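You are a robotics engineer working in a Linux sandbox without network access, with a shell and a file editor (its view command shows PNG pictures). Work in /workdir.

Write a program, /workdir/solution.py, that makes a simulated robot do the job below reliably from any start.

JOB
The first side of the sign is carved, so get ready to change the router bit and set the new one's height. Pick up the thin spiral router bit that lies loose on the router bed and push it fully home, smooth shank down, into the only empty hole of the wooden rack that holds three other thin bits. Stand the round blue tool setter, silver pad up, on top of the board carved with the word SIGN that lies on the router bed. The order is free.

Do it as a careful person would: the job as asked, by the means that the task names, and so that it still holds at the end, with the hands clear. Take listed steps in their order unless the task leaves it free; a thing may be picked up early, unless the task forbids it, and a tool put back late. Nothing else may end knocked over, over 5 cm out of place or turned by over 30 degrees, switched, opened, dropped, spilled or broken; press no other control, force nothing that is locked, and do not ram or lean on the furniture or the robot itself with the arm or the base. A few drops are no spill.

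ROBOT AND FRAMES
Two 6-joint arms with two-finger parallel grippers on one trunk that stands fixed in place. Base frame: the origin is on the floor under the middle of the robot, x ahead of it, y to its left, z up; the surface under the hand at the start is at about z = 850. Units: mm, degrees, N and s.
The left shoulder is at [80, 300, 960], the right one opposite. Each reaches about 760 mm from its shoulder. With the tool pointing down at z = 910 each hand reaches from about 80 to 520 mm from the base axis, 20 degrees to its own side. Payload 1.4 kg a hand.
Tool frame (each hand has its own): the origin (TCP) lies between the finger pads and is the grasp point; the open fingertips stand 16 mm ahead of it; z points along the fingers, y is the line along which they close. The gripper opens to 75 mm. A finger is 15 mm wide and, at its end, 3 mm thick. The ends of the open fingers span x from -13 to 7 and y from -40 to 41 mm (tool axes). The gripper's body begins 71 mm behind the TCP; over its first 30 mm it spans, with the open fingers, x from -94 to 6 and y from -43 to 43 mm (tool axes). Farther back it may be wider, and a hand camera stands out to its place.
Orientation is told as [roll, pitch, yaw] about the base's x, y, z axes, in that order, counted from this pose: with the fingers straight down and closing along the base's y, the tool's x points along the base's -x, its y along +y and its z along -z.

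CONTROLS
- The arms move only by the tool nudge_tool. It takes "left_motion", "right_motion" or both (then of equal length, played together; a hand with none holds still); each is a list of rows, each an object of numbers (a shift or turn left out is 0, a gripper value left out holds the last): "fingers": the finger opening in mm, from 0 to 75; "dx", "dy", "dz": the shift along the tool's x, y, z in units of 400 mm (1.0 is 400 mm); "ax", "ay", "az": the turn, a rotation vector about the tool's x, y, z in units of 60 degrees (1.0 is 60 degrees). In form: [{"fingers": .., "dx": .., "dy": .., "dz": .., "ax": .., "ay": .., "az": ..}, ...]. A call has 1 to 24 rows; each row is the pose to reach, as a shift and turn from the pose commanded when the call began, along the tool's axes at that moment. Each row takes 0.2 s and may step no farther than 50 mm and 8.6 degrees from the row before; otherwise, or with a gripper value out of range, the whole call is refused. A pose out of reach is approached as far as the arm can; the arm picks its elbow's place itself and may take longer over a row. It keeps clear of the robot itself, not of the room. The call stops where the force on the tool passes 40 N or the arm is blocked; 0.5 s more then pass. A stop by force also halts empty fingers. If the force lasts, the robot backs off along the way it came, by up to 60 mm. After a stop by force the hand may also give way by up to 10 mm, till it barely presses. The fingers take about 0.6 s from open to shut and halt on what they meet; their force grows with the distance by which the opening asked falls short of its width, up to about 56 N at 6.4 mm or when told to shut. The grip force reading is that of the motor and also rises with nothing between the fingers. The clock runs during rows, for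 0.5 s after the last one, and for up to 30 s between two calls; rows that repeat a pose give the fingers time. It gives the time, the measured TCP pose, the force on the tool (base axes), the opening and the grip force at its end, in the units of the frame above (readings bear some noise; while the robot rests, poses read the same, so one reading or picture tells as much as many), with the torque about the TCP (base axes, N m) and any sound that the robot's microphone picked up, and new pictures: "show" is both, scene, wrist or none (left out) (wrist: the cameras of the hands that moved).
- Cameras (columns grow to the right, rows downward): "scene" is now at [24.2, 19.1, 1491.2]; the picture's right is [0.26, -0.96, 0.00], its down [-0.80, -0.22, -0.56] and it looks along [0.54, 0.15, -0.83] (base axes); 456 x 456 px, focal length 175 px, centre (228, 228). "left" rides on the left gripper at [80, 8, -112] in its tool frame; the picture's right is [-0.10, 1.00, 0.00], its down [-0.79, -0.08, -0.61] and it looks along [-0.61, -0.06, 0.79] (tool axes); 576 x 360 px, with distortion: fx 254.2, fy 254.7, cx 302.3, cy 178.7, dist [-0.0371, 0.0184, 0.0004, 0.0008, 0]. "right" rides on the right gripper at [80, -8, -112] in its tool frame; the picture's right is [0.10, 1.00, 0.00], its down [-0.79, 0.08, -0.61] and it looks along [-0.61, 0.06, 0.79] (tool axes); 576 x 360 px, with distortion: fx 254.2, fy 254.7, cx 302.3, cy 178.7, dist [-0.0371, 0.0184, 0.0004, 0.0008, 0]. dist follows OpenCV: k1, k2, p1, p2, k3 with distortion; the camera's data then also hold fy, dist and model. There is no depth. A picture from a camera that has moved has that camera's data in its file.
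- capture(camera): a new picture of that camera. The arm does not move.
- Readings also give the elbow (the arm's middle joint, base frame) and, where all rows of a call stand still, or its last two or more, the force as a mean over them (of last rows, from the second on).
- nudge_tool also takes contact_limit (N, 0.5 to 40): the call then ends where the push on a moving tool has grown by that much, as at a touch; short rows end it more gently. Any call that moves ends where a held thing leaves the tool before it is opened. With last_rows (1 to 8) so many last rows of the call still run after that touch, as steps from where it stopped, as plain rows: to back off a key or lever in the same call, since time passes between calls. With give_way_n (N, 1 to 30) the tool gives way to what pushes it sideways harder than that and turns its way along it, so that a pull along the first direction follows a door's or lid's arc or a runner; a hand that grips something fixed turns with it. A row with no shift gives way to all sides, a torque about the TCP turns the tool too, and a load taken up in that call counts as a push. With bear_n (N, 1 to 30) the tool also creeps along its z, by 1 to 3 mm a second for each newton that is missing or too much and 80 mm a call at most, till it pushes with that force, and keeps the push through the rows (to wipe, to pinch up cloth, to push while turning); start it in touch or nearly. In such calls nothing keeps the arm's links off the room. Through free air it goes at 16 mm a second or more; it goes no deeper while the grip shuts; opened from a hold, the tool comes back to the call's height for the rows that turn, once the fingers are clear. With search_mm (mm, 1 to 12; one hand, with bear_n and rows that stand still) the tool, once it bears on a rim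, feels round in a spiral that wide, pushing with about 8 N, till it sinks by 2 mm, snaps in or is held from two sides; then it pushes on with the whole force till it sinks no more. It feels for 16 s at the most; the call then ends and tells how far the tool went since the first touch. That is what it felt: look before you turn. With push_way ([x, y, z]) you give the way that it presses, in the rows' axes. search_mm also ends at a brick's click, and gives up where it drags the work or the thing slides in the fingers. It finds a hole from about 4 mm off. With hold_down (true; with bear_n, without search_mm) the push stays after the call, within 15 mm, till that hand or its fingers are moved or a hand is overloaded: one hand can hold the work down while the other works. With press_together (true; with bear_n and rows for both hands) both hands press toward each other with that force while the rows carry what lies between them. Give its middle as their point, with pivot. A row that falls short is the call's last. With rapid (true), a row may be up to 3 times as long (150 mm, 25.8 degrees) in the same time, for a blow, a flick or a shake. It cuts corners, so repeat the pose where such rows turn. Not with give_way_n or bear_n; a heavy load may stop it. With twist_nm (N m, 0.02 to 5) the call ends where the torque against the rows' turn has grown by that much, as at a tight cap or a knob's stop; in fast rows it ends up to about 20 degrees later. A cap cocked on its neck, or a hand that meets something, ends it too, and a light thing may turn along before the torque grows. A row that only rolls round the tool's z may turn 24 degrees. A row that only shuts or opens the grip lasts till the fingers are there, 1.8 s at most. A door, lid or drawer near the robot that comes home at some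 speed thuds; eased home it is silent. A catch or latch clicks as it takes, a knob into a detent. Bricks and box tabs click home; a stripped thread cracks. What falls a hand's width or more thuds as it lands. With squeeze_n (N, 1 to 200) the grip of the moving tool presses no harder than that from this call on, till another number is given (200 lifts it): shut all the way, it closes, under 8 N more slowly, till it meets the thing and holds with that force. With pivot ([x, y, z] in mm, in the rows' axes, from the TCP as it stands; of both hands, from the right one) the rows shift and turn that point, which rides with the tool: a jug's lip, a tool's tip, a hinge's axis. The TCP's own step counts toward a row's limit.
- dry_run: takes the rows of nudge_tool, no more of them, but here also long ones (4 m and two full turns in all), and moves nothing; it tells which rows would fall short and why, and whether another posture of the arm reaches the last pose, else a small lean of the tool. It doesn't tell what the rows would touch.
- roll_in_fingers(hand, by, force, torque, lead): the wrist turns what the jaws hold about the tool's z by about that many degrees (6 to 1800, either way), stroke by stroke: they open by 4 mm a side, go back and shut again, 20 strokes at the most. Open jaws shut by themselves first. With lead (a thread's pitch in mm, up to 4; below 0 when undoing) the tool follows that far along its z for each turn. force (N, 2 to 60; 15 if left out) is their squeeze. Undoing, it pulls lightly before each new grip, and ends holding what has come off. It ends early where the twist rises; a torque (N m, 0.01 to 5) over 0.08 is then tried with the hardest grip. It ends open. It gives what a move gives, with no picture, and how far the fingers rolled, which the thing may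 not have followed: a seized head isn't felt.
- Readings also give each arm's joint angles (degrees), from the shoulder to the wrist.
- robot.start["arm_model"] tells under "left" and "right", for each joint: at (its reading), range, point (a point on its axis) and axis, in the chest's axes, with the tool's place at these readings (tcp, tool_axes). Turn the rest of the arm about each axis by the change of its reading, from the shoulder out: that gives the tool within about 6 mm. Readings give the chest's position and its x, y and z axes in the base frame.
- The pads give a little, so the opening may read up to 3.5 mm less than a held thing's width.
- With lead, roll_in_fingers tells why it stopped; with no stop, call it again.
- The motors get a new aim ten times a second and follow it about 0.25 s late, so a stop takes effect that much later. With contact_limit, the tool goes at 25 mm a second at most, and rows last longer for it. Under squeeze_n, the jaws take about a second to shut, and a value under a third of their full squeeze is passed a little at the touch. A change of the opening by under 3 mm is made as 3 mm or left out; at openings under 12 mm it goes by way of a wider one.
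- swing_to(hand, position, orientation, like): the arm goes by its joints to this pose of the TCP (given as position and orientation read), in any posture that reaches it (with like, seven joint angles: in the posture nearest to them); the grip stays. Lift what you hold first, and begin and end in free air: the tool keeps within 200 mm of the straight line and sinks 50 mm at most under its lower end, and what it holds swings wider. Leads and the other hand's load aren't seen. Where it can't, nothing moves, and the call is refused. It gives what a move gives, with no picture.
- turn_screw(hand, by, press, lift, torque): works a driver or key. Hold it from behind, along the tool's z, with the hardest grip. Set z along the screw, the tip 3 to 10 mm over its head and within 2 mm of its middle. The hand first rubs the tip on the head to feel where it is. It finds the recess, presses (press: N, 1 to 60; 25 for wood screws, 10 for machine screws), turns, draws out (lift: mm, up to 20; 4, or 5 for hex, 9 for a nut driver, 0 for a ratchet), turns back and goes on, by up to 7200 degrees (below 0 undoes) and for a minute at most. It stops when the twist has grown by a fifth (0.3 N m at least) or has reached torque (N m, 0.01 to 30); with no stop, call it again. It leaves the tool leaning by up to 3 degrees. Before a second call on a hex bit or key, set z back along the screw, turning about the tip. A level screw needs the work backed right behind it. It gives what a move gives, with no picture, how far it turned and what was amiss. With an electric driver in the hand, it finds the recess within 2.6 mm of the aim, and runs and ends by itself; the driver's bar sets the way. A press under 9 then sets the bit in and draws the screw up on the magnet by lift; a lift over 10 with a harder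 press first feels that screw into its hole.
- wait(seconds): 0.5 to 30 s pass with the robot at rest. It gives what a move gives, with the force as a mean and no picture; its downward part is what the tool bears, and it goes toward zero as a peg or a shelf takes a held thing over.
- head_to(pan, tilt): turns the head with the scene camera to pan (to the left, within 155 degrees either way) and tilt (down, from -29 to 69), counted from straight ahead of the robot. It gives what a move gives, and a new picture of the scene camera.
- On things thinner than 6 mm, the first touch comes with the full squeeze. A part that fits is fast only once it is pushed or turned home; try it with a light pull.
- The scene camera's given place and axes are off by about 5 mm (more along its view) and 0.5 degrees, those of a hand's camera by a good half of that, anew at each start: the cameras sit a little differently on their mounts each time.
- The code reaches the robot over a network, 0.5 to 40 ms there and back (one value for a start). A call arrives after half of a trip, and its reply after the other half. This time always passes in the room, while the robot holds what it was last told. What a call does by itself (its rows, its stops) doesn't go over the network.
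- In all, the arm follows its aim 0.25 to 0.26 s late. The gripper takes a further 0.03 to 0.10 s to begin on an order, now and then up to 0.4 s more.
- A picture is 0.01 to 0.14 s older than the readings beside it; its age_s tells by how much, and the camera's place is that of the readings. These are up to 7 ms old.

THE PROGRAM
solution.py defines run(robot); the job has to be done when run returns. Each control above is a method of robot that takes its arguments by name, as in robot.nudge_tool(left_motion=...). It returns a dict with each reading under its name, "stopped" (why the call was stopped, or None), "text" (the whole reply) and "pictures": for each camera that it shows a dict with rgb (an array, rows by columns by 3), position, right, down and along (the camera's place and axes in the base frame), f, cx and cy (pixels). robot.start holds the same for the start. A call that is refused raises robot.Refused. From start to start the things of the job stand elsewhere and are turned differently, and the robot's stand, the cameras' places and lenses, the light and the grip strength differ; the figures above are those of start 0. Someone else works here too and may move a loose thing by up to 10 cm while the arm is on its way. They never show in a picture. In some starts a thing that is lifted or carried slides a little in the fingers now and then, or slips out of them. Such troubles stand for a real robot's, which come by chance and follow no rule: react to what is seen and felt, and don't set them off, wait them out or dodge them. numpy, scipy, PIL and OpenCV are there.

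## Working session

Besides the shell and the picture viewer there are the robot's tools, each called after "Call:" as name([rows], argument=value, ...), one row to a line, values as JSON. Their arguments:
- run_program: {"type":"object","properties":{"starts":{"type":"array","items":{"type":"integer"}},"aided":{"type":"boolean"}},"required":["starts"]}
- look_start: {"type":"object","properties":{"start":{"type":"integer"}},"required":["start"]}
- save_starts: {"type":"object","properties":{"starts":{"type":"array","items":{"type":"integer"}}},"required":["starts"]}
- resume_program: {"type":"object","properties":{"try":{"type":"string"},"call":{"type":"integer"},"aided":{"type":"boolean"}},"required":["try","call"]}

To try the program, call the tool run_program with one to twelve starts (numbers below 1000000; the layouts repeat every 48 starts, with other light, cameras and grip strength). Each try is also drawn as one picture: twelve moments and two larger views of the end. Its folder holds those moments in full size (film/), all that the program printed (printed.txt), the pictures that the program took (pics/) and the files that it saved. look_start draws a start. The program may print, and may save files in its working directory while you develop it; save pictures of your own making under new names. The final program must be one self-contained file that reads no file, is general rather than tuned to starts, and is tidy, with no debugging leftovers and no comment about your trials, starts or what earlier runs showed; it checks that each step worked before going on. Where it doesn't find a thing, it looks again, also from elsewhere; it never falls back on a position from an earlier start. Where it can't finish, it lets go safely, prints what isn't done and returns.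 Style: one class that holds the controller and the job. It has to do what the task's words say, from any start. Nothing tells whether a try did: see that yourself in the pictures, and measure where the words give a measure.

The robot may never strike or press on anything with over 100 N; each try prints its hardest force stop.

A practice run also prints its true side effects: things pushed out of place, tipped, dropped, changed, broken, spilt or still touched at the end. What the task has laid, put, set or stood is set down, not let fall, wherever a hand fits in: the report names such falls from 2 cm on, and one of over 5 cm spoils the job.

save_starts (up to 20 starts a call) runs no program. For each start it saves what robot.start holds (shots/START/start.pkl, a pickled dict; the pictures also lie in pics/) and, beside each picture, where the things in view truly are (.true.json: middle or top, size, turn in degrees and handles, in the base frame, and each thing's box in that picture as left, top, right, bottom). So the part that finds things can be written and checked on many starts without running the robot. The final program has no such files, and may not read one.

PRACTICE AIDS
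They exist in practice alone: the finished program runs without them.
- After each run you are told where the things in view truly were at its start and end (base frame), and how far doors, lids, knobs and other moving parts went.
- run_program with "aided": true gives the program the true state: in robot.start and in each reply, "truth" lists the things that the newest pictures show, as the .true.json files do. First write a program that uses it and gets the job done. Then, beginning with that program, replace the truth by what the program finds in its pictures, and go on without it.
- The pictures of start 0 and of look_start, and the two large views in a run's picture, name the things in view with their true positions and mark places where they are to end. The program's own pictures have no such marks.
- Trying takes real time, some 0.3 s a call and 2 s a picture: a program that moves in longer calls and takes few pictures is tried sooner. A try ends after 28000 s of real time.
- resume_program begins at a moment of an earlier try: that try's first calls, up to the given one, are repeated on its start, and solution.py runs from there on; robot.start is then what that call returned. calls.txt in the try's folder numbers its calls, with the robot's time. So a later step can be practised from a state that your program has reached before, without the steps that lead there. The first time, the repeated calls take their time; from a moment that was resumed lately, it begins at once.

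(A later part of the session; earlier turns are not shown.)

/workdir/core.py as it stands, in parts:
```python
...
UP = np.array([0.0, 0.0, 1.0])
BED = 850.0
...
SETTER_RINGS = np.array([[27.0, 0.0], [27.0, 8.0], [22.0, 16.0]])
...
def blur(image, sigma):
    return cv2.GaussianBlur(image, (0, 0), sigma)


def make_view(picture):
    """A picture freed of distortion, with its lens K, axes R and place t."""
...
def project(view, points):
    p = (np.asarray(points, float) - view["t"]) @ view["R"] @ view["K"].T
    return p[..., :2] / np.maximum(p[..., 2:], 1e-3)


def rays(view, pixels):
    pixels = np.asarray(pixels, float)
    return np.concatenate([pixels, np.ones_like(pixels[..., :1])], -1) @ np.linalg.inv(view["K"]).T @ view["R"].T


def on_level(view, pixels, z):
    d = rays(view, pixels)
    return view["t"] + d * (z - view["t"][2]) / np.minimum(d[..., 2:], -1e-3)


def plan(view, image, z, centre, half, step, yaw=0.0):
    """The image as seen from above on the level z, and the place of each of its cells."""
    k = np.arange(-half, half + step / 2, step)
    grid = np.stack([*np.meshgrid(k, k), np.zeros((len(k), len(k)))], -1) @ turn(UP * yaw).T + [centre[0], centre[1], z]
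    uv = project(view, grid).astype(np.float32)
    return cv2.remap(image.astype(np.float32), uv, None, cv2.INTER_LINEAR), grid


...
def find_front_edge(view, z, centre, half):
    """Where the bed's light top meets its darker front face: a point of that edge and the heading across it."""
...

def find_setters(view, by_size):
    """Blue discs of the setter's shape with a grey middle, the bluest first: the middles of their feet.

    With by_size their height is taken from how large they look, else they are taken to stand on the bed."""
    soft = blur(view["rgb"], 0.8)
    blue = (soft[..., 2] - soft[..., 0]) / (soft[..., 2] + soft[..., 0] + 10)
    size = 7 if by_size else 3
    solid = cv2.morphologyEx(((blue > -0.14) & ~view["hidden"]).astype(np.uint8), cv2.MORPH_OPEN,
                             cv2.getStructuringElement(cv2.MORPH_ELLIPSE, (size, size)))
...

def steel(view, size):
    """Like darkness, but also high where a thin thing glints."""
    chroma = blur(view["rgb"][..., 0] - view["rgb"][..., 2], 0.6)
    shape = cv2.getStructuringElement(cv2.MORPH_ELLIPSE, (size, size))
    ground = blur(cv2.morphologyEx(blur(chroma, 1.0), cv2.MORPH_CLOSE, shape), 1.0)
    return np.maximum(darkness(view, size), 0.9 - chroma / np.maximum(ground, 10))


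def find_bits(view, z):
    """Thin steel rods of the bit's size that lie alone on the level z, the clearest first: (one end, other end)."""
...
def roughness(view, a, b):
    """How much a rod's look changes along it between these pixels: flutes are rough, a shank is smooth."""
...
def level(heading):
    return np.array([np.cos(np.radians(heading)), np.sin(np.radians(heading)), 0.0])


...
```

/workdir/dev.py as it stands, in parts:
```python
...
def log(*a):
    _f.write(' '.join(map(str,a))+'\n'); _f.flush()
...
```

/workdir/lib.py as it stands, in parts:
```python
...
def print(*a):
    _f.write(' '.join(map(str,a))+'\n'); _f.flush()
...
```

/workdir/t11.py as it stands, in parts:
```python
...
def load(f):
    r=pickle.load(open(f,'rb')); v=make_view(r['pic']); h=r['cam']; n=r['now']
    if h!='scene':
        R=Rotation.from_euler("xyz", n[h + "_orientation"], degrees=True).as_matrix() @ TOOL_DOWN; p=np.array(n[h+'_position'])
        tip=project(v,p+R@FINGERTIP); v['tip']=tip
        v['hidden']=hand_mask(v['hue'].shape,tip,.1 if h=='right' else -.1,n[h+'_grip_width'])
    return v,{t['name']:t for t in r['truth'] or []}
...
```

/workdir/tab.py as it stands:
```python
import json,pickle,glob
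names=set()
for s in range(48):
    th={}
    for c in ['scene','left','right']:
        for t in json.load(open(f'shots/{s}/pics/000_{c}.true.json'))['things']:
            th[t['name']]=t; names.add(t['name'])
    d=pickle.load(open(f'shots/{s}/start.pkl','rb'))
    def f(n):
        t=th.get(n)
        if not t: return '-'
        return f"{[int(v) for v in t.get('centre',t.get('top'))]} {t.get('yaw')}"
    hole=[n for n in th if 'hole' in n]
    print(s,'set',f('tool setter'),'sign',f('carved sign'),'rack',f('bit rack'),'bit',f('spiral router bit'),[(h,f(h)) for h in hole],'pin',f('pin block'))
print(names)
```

```bash
cd /workdir && cat t11.py t12.py mont.py crop.py mk2.sh last.sh; python3 - <<'E'
import pickle
d=pickle.load(open('shots/3/start.pkl','rb'))
print(d.keys())
import json,glob
t=json.load(open(glob.glob('shots/3/pics/*scene.true.json')[0]))
for x in (t if isinstance(t,list) else t.get('things',t)): print(x)
E
```

```text
from core import *
import pickle,glob
np.set_printoptions(precision=0,suppress=True)
def load(f):
    r=pickle.load(open(f,'rb')); v=make_view(r['pic']); h=r['cam']; n=r['now']
    if h!='scene':
        R=Rotation.from_euler("xyz", n[h + "_orientation"], degrees=True).as_matrix() @ TOOL_DOWN; p=np.array(n[h+'_position'])
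        tip=project(v,p+R@FINGERTIP); v['tip']=tip
        v['hidden']=hand_mask(v['hue'].shape,tip,.1 if h=='right' else -.1,n[h+'_grip_width'])
    return v,{t['name']:t for t in r['truth'] or []}
if __name__=='__main__':
  for d in sorted(glob.glob('runs/012*')):
    o=[d[-7:]]
    for nm in ('head','setter','sign'):
        v,T=load(f'{d}/{nm}.pkl'); S=np.array(load(f'{d}/head.pkl')[1]['tool setter']['centre'])-[0,0,8]
        o+=[nm,[f-S for f in find_setters(v,nm!='head')]]
    print(*o)
    o=['      ']
    for nm in ('survey','near','bit','low'):
        v,T=load(f'{d}/{nm}.pkl'); B=np.array(load(f'{d}/survey.pkl')[1]['bit rack']['centre'])+[-11,140,-8]
        o+=[nm,[((e.mean(0)-B)[:2],round(np.linalg.norm(e[0]-e[1]))) for e in find_bits(v,BED)]]
        if nm!='low': s,px=find_fingertip(v,v['tip']); o+=[f'({s:.2f} {px[0]:.1f} {px[1]:.1f})']
    print(*o)
from t11 import *
rows=[[],[],[]]
for d in sorted(glob.glob('runs/012*')):
    v,T=load(f'{d}/head.pkl'); S=np.array(T['tool setter']['centre']); u,w=project(v,S).astype(int)
    soft = blur(view:=v["rgb"], 0.8); blue = (soft[..., 2] - soft[..., 0]) / (soft[..., 2] + soft[..., 0] + 10)
    print(d,np.round(np.percentile(blue[w-6:w+7,u-6:u+7],[5,50,80,95])*100))
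    rows[0].append(cv2.resize(v['rgb'][w-20:w+20,u-20:u+20],(200,200),interpolation=cv2.INTER_NEAREST))
    rows[1].append(cv2.resize(np.dstack([(blue[w-20:w+20,u-20:u+20]+.4)*400]*3),(200,200),interpolation=cv2.INTER_NEAREST))
    v,T=load(f'{d}/setter.pkl'); u,w=project(v,S).astype(int); w=max(w,50)
    rows[2].append(cv2.resize(v['rgb'][w-50:w+50,u-50:u+50],(200,200),interpolation=cv2.INTER_CUBIC))
cv2.imwrite('v/a.png',(255*(np.vstack([np.hstack(r) for r in rows])[...,::-1].clip(0,255)/255)**.75).astype(np.uint8))
import sys,cv2,numpy as np
out=sys.argv[1]; cols=int(sys.argv[2]); s=float(sys.argv[3]); ims=[cv2.imread(p) for p in sys.argv[4:]]
H=max(i.shape[0] for i in ims);W=max(i.shape[1] for i in ims)
rows=(len(ims)+cols-1)//cols; M=np.zeros((rows*H,cols*W,3),np.uint8)
for k,i in enumerate(ims): M[k//cols*H:k//cols*H+i.shape[0],k%cols*W:k%cols*W+i.shape[1]]=i
M=(255*(M/255.)**0.75).astype(np.uint8)
cv2.imwrite(out,cv2.resize(M,None,fx=s,fy=s,interpolation=cv2.INTER_CUBIC if s>1 else cv2.INTER_AREA))
import sys,cv2,numpy as np
out=sys.argv[1]; cols=int(sys.argv[2]); s=float(sys.argv[3]); x0,y0,x1,y1=map(int,sys.argv[4].split(','))
ims=[cv2.resize(cv2.imread(p)[y0:y1,x0:x1],None,fx=s,fy=s,interpolation=cv2.INTER_CUBIC) for p in sys.argv[5:]]
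H,W=ims[0].shape[:2]; rows=(len(ims)+cols-1)//cols; M=np.zeros((rows*(H+2),cols*(W+2),3),np.uint8)
for k,i in enumerate(ims): M[k//cols*(H+2):k//cols*(H+2)+H,k%cols*(W+2):k%cols*(W+2)+W]=i
M=(255*(M/255.)**0.7).astype(np.uint8); cv2.imwrite(out,M)
#!/bin/bash
cat vis.py motion.py dev.py $1 > solution.py
#!/bin/bash
ls -d /workdir/runs/* | sort | tail -1
dict_keys(['stopped', 'text', 'time', 'left_position', 'left_orientation', 'left_wrist_force', 'left_moment', 'left_grip_width', 'left_finger_force', 'left_joint angles', 'left_elbow', 'right_position', 'right_orientation', 'right_wrist_force', 'right_moment', 'right_grip_width', 'right_finger_force', 'right_joint angles', 'right_elbow', 'chest position', 'chest axes', 'head pan, tilt', 'pictures', 'arm_model'])
{'name': 'spiral router bit', 'centre': [419.0, -180.0, 852.0], 'size': [3.0, 3.0, 38.0], 'yaw': 90.0, 'tilt': 90, 'foot_top_z': [850.0, 853.0]}
{'name': 'front bit rack hole', 'top': [430.0, -278.0, 854.0], 'size': [4.0, 4.0], 'yaw': 180.0}
{'name': 'tool setter', 'centre': [409.0, 127.0, 858.0], 'size': [54.0, 54.0, 16.0], 'yaw': 33.0, 'tilt': 0, 'foot_top_z': [850.0, 866.0], 'box': [208, 217, 222, 230]}
{'name': 'carved sign', 'centre': [485.0, 397.0, 856.0], 'size': [221.0, 192.0, 12.0], 'yaw': 77.0, 'tilt': 0, 'foot_top_z': [850.0, 862.0], 'box': [125, 173, 190, 226]}
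{'name': 'engraving router bit', 'centre': [430.0, -306.0, 873.0], 'size': [3.0, 3.0, 38.0], 'yaw': 180.0, 'tilt': 180, 'foot_top_z': [854.0, 892.0]}
{'name': 'bit rack', 'centre': [430.0, -320.0, 860.0], 'size': [40.0, 122.0, 20.0], 'yaw': 180.0, 'tilt': 0, 'foot_top_z': [850.0, 870.0], 'box': [320, 229, 360, 247]}
{'name': 'ball-nose router bit', 'centre': [430.0, -334.0, 873.0], 'size': [3.0, 3.0, 38.0], 'yaw': 180.0, 'tilt': 180, 'foot_top_z': [854.0, 892.0]}
{'name': 'tool setter pad', 'centre': [409.0, 127.0, 868.0], 'moves': 'slides', 'axis': [0.0, 0.0, -1.0], 'now': -0.0, 'shut_open': [0.0, 3.0], 'box': [210, 218, 219, 226]}
{'name': 'forward jog key', 'centre': [570.0, -453.0, 903.0], 'handles': [[570.0, -453.0, 906.0]], 'moves': 'slides', 'axis': [0.0, 0.0, -1.0], 'now': -0.0, 'shut_open': [0.0, 3.0]}
{'name': 'collet spanner', 'centre': [623.0, -348.0, 852.0], 'size': [155.0, 36.0, 4.0], 'yaw': 0.0, 'tilt': 0, 'foot_top_z': [850.0, 854.0], 'box': [335, 184, 345, 205]}
{'name': 'locating pin', 'centre': [560.0, -125.0, 876.0], 'size': [6.0, 6.0, 40.0], 'yaw': -90.0, 'tilt': 0, 'foot_top_z': [856.0, 896.0]}
{'name': 'hold-down clamp', 'centre': [611.0, 171.0, 860.0], 'size': [30.0, 66.0, 20.0], 'yaw': 91.0, 'tilt': 0, 'foot_top_z': [850.0, 869.0], 'box': [210, 174, 220, 188]}
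{'name': 'locating pin', 'centre': [590.0, -125.0, 876.0], 'size': [6.0, 6.0, 40.0], 'yaw': -90.0, 'tilt': 0, 'foot_top_z': [856.0, 896.0]}
{'name': 'down jog key', 'centre': [566.0, -508.0, 903.0], 'handles': [[566.0, -508.0, 906.0]], 'moves': 'slides', 'axis': [0.0, 0.0, -1.0], 'now': -0.0, 'shut_open': [0.0, 3.0]}
{'name': 'right jog key', 'centre': [595.0, -480.0, 903.0], 'handles': [[595.0, -480.0, 906.0]], 'moves': 'slides', 'axis': [0.0, 0.0, -1.0], 'now': -0.0, 'shut_open': [0.0, 3.0]}
{'name': 'back jog key', 'centre': [620.0, -453.0, 903.0], 'handles': [[620.0, -453.0, 906.0]], 'moves': 'slides', 'axis': [0.0, 0.0, -1.0], 'now': -0.0, 'shut_open': [0.0, 3.0]}
```

View /workdir/start0/pics/000_scene.png

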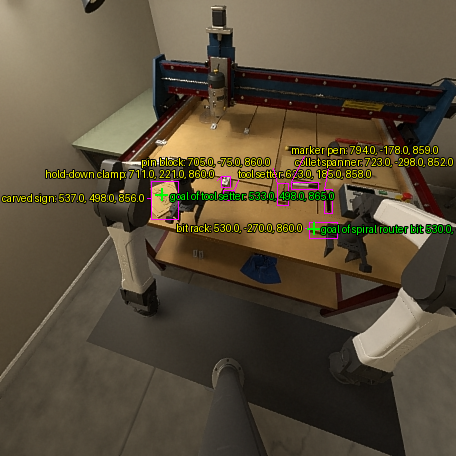

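```bash
cd /workdir && python3 mont.py v/a.png 2 1.0 runs/012_start1/sign.png runs/012_start7/sign.png runs/012_start22/sign.png runs/012_start34/sign.png; python3 tab.py 2>/dev/null | head -5; grep -il goal -r shots/3 start0 | head
```

```text
0 set [623, 185, 858] 68.0 sign [537, 498, 856] -120.0 rack [530, -270, 860] 180.0 bit - [('front bit rack hole', '[530, -228, 854] 180.0')] pin [705, -75, 860] -90.0
1 set [554, 141, 858] -54.0 sign [478, 378, 856] -54.0 rack [480, -370, 860] 180.0 bit - [('front bit rack hole', '[480, -328, 854] 180.0')] pin [655, -175, 860] -90.0
2 set [465, 67, 858] 118.0 sign [412, 303, 856] 110.0 rack [480, -320, 860] 180.0 bit [469, -180, 852] 90.0 [('front bit rack hole', '[480, -278, 854] 180.0')] pin -
3 set [409, 127, 858] 33.0 sign [485, 397, 856] 77.0 rack [430, -320, 860] 180.0 bit [419, -180, 852] 90.0 [('front bit rack hole', '[430, -278, 854] 180.0')] pin -
4 set [487, 70, 858] -86.0 sign [414, 439, 856] 66.0 rack [480, -320, 860] 180.0 bit [469, -180, 852] 90.0 [('front bit rack hole', '[480, -278, 854] 180.0')] pin [655, -125, 860] -90.0
```

View /workdir/v/a.png

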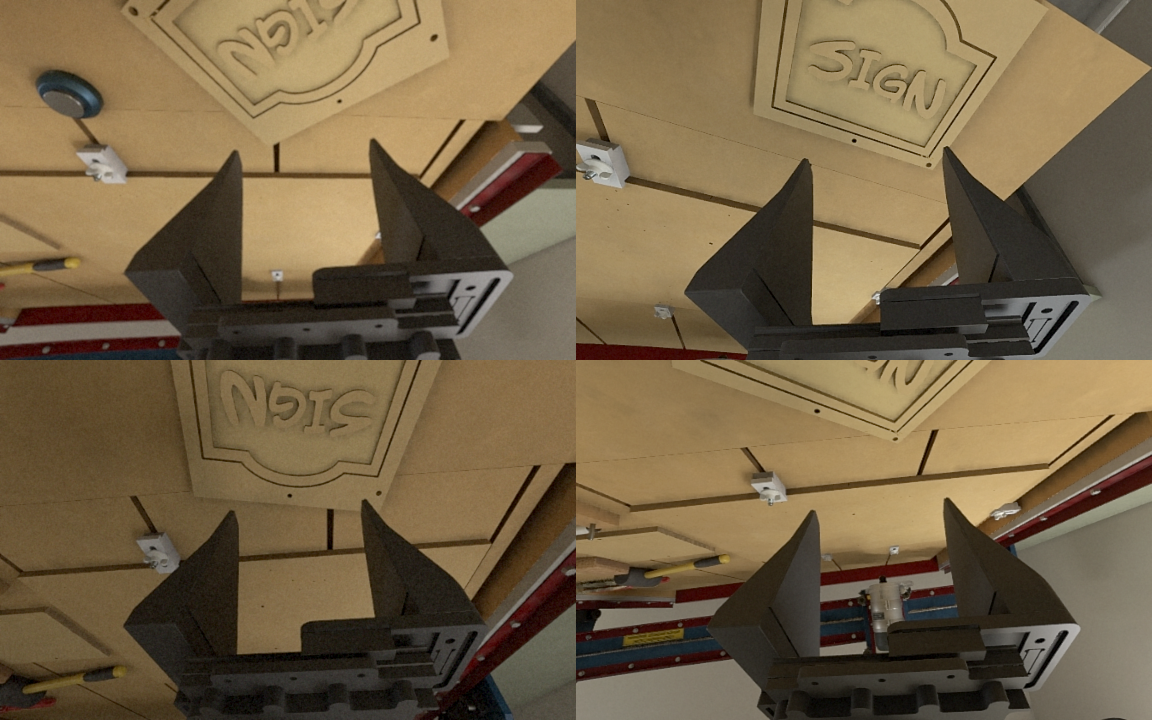

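```bash
cd /workdir && python3 - <<'E'
import re
s=open('src/b_vision.py').read()
i=s.index('def find_setters'); j=s.index('def steel')
new='''def blueness(view):
    soft = blur(view["rgb"], 0.8)
    return (soft[..., 2] - soft[..., 0]) / (soft[..., 2] + soft[..., 0] + 10)


def find_blue_spots(view, centre, half):
    """Places on the bed with something bluish of about the setter's size and wood round it, the bluest first."""
    top, grid = plan(view, np.dstack([blueness(view), view["wood"]]), BED + 12, centre, half, 4.0)
    radius = 4.0 * np.hypot(*np.mgrid[-14:15, -14:15])
    mean = lambda part: cv2.filter2D(top, -1, part / part.sum())
    inside, round_it = mean(radius < 22), mean((radius > 42) & (radius < 56))
    score = (inside[..., 0] + 0.25) * np.clip(2 * round_it[..., 1] - 0.6, 0, 1) * (inside[..., 1] < 0.3)
    peaks = (score == cv2.dilate(score, np.ones((15, 15)))) & (score > 0.03)
    return list(grid[peaks][np.argsort(-score[peaks])] - 12 * UP)


def find_setter(view):
    """The middle of the foot of a blue disc of the setter's shape with its grey pad up, or None.

    Its distance is taken from how large it looks."""
    blue = blueness(view)
    if view["wood"].sum() < 500:
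        return None
    bluish = (blue > 0.5 * np.median(blue[view["wood"]]) + 0.03) & ~view["hidden"]
    solid = cv2.morphologyEx(bluish.astype(np.uint8), cv2.MORPH_OPEN, cv2.getStructuringElement(cv2.MORPH_ELLIPSE, (5, 5)))
    count, labels, stats, centres = cv2.connectedComponentsWithStats(solid)
    ways = np.array([level(a)[:2] for a in range(0, 360, 15)])
    shape = np.array([level(a) * radius + UP * z for a in range(0, 360, 10) for radius, z in SETTER_RINGS])
    best = (0.06, None)
    for i in range(1, count):
        if not 150 <= stats[i, 4] <= 16000 or rays(view, centres[i])[2] > -0.1:
            continue
        blob = (labels == i).astype(np.uint8)
        rim = cv2.dilate(blob, np.ones((9, 9))) > cv2.dilate(blob, np.ones((5, 5)))
        tint = np.percentile(blue[blob > 0], 85)
        if tint < best[0] or view["wood"][rim].mean() < 0.5:
            continue
        outline = (np.argwhere(blob)[:, ::-1] @ ways.T).max(0) + 0.5
        misfit = lambda p: np.r_[(project(view, p + shape) @ ways.T).max(0) - outline, 0.02 * (p[2] - BED)]
        foot = least_squares(misfit, on_level(view, centres[i], BED + 10) - 10 * UP, loss="soft_l1").x
        pad = project(view, foot + 20 * UP + [8 * level(a) for a in range(0, 360, 30)]).astype(np.float32)
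        grey = np.median(cv2.remap(blue, pad[None], None, cv2.INTER_LINEAR)) < tint - 0.05
        if grey and np.abs(misfit(foot)).mean() < 0.9 + 0.02 * stats[i, 2] and abs(foot[2] - BED) < 45:
            best = (tint, foot)
    return best[1]


'''
open('src/b_vision.py','w').write(s[:i]+new+s[j:])
E
cat src/a_vision.py src/b_vision.py src/c_arm.py > core.py
cat > t13.py <<'E'
from t11 import *
import json
o=[]
for s in range(48):
    d=pickle.load(open(f'shots/{s}/start.pkl','rb')); v=make_view(d['pictures']['scene'])
    T={t['name']:t for t in json.load(open(glob.glob(f'shots/{s}/pics/*scene.true.json')[0]))}
    if 'tool setter' not in T: o.append('-'); continue
    S=np.array(T['tool setter']['centre'])
    e=[int(np.linalg.norm((p-S)[:2])) for p in find_blue_spots(v,np.array([500,100.]),400)]
    o.append(f'{s}:{e[:3]}')
print(*o)
for d in sorted(glob.glob('runs/012*')):
    v,T=load(f'{d}/head.pkl'); S=np.array(T['tool setter']['centre'])-[0,0,8]
    print([int(np.linalg.norm((p-S)[:2])) for p in find_blue_spots(v,np.array([500,100.]),400)],*[(lambda f:None if f is None else f-S)(find_setter(load(f'{d}/{n}.pkl')[0])) for n in('setter','sign','survey')], find_front_edge(v,BED,np.array([380,-150.]),200),T['bit rack']['centre'][0]-157)
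E
python3 t13.py
```

```text
Traceback (most recent call last):
  File "/workdir/t13.py", line 6, in <module>
    T={t['name']:t for t in json.load(open(glob.glob(f'shots/{s}/pics/*scene.true.json')[0]))}
       ~^^^^^^^^
TypeError: string indices must be integers, not 'str'
```

```bash
cd /workdir && cat > t14.py <<'E'
from t11 import *
rows=[]
for nm in ('near','bit','low'):
  row=[]
  for d in sorted(glob.glob('runs/012*')):
    v,T=load(f'{d}/{nm}.pkl'); B=np.array(load(f'{d}/survey.pkl')[1]['bit rack']['centre'])+[-11,140,-8]
    c=[e for e in find_bits(v,BED) if np.linalg.norm((e.mean(0)-B)[:2])<45]
    u,w=project(v,c[0].mean(0) if c else B).astype(int); w=max(w,35)
    row.append(cv2.resize(v['rgb'][w-35:w+35,u-20:u+20],None,fx=4,fy=4,interpolation=cv2.INTER_CUBIC))
  rows.append(np.hstack(row))
cv2.imwrite('v/a.png',(255*(np.vstack(rows)[...,::-1].clip(0,255)/255)**.7).astype(np.uint8))
E
python3 t14.py
```

```text
(no output)
```

View /workdir/v/a.png

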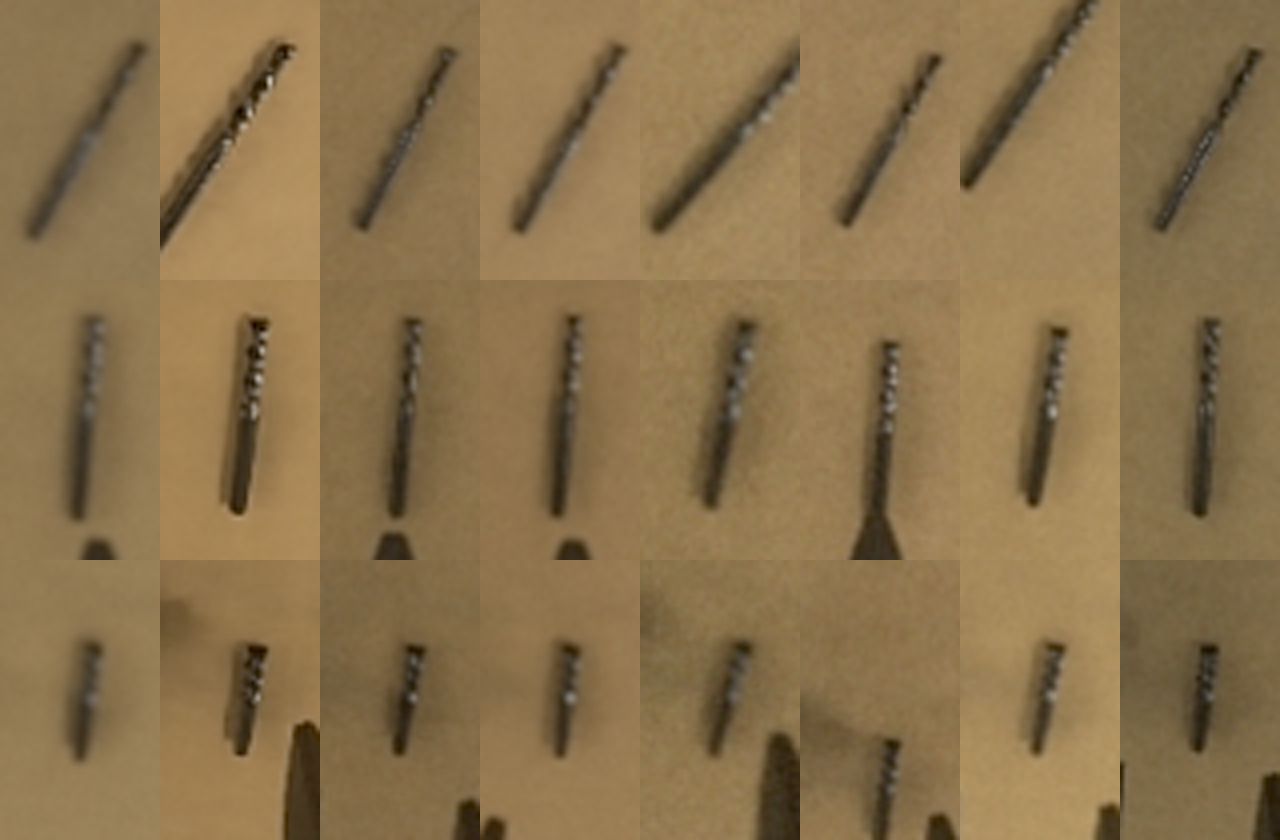

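```bash
cd /workdir && sed -i "s/json.load(open(glob.glob(f'shots\/{s}\/pics\/\*scene.true.json')\[0\]))}/json.load(open(glob.glob(f'shots\/{s}\/pics\/*scene.true.json')[0]))['things']}/" t13.py && python3 t13.py; cat > t15.py <<'E'
from t11 import *
np.set_printoptions(precision=2,suppress=True)
for nm in ('survey','near','bit','low'):
  o=[]
  for d in sorted(glob.glob('runs/012*')):
    v,T=load(f'{d}/{nm}.pkl'); B=np.array(load(f'{d}/survey.pkl')[1]['bit rack']['centre'])+[-11,140,-8]
    al=find_bits(v,BED); c=[e for e in al if np.linalg.norm((e.mean(0)-B)[:2])<45]
    if not c: o.append(f'MISS({len(al)})'); continue
    e=c[0][np.argsort(c[0][:,0])]; a,b=project(v,e); at=lambda s:a+(b-a)*s
    o.append(f'{np.log(roughness(v,at(.07),at(.47))/roughness(v,at(.93),at(.53))):.2f}({len(al)})')
  print(nm,*o)
E
python3 t15.py
```

```text
0:[445, 396, 388] 1:[395, 343, 7] 2:[272, 226, 9] 3:[292, 236, 447] 4:[309, 259, 6] 5:[357, 305, 291] 6:[340, 291, 9] 7:[283, 218, 12] 8:[306, 225, 268] 9:[250, 177, 4] 10:[204, 130, 418] 11:[390, 339, 5] 12:[326, 281, 5] 13:[335, 253, 293] 14:[353, 306, 14] 15:[362, 288, 221] 16:[231, 263, 16] 17:[348, 305, 270] 18:[313, 263, 251] 19:[267, 228, 13] 20:[297, 232, 255] 21:[357, 290, 314] 22:[290, 217, 5] 23:[213, 247, 2] 24:[265, 193, 410] 25:[339, 296, 2] 26:[390, 337, 15] 27:[262, 308, 8] 28:[291, 231, 5] 29:[464, 379, 606] 30:[395, 329, 12] 31:[325, 275, 269] 32:[369, 299, 5] 33:[237, 150, 4] 34:[214, 274, 213] 35:[382, 323, 331] 36:[297, 264, 7] 37:[145, 209, 162] 38:[268, 232, 219] 39:[219, 289, 10] 40:[305, 255, 8] 41:[410, 359, 356] 42:[345, 265, 13] 43:[249, 205, 183] 44:[188, 239, 283] 45:[416, 368, 27] 46:[292, 230, 235] 47:[294, 250, 365]
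[398, 346, 3, 114, 336, 349, 424] None [ 11. -21. -11.] None (array([ 325., -150.,  850.]), 0.0) 323.0
[341, 262, 300, 5, 321, 260, 196] [  3. -10.  -9.] None None (array([ 418., -150.,  850.]), 0.0) 423.0
[289, 215, 5, 312, 303, 335, 203] [  6. -29. -11.] None None (array([ 268., -150.,  850.]), 0.0) 273.0
[456, 380, 8, 203, 169, 244, 190, 228] [16.  2. -9.] None None (array([ 330., -150.,  850.]), 0.0) 323.0
[218, 280, 218, 11, 320, 352, 309] [  5. -10. -21.] None [ 21.  43. -19.] (array([ 468., -150.,  850.]), 0.0) 473.0
[377, 321, 326, 291, 20, 164, 401, 337] None None [28. 45.  2.] (array([ 372., -150.,  850.]), 0.0) 373.0
[358, 289, 311, 13, 269, 187, 375, 353, 426] None None [ 37.  48. -30.] (array([ 412., -150.,  850.]), 0.0) 423.0
[216, 282, 9, 331, 256, 282, 250, 266, 506, 434, 376, 243] [ 0. -8. -2.] None None (array([ 270., -150.,  850.]), 0.0) 273.0
survey MISS(2) MISS(4) MISS(4) -0.03(2) MISS(1) MISS(5) MISS(4) 0.70(2)
near 0.68(1) MISS(0) 0.52(1) 0.71(2) 1.25(2) 1.08(1) MISS(1) 0.34(2)
bit 1.81(3) 2.24(2) 1.53(4) 1.76(3) 1.26(2) 0.62(3) 1.98(2) 1.45(5)
low 0.24(2) 1.45(1) 1.13(2) 0.43(1) 0.40(2) MISS(1) 1.16(2) 0.66(3)
```

```bash
cd /workdir && cat > t16.py <<'E'
from t11 import *
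import sys
ims=[]
for f in sys.argv[1:]:
    v,T=load(f); im=(255*(v['rgb'][:250,:,::-1]/255)**.75).astype(np.uint8).copy()
    for e in find_bits(v,BED):
        a=project(v,e); cv2.circle(im,tuple(map(int,a.mean(0))),22,(0,0,255),1)
    ims.append(im)
cv2.imwrite('v/a.png',np.vstack([np.hstack(ims[i:i+2]) for i in range(0,len(ims),2)]))
E
python3 t16.py runs/012_start{1,5,17,34}/survey.pkl runs/012_start{17,5}/near.pkl
```

```text
(no output)
```

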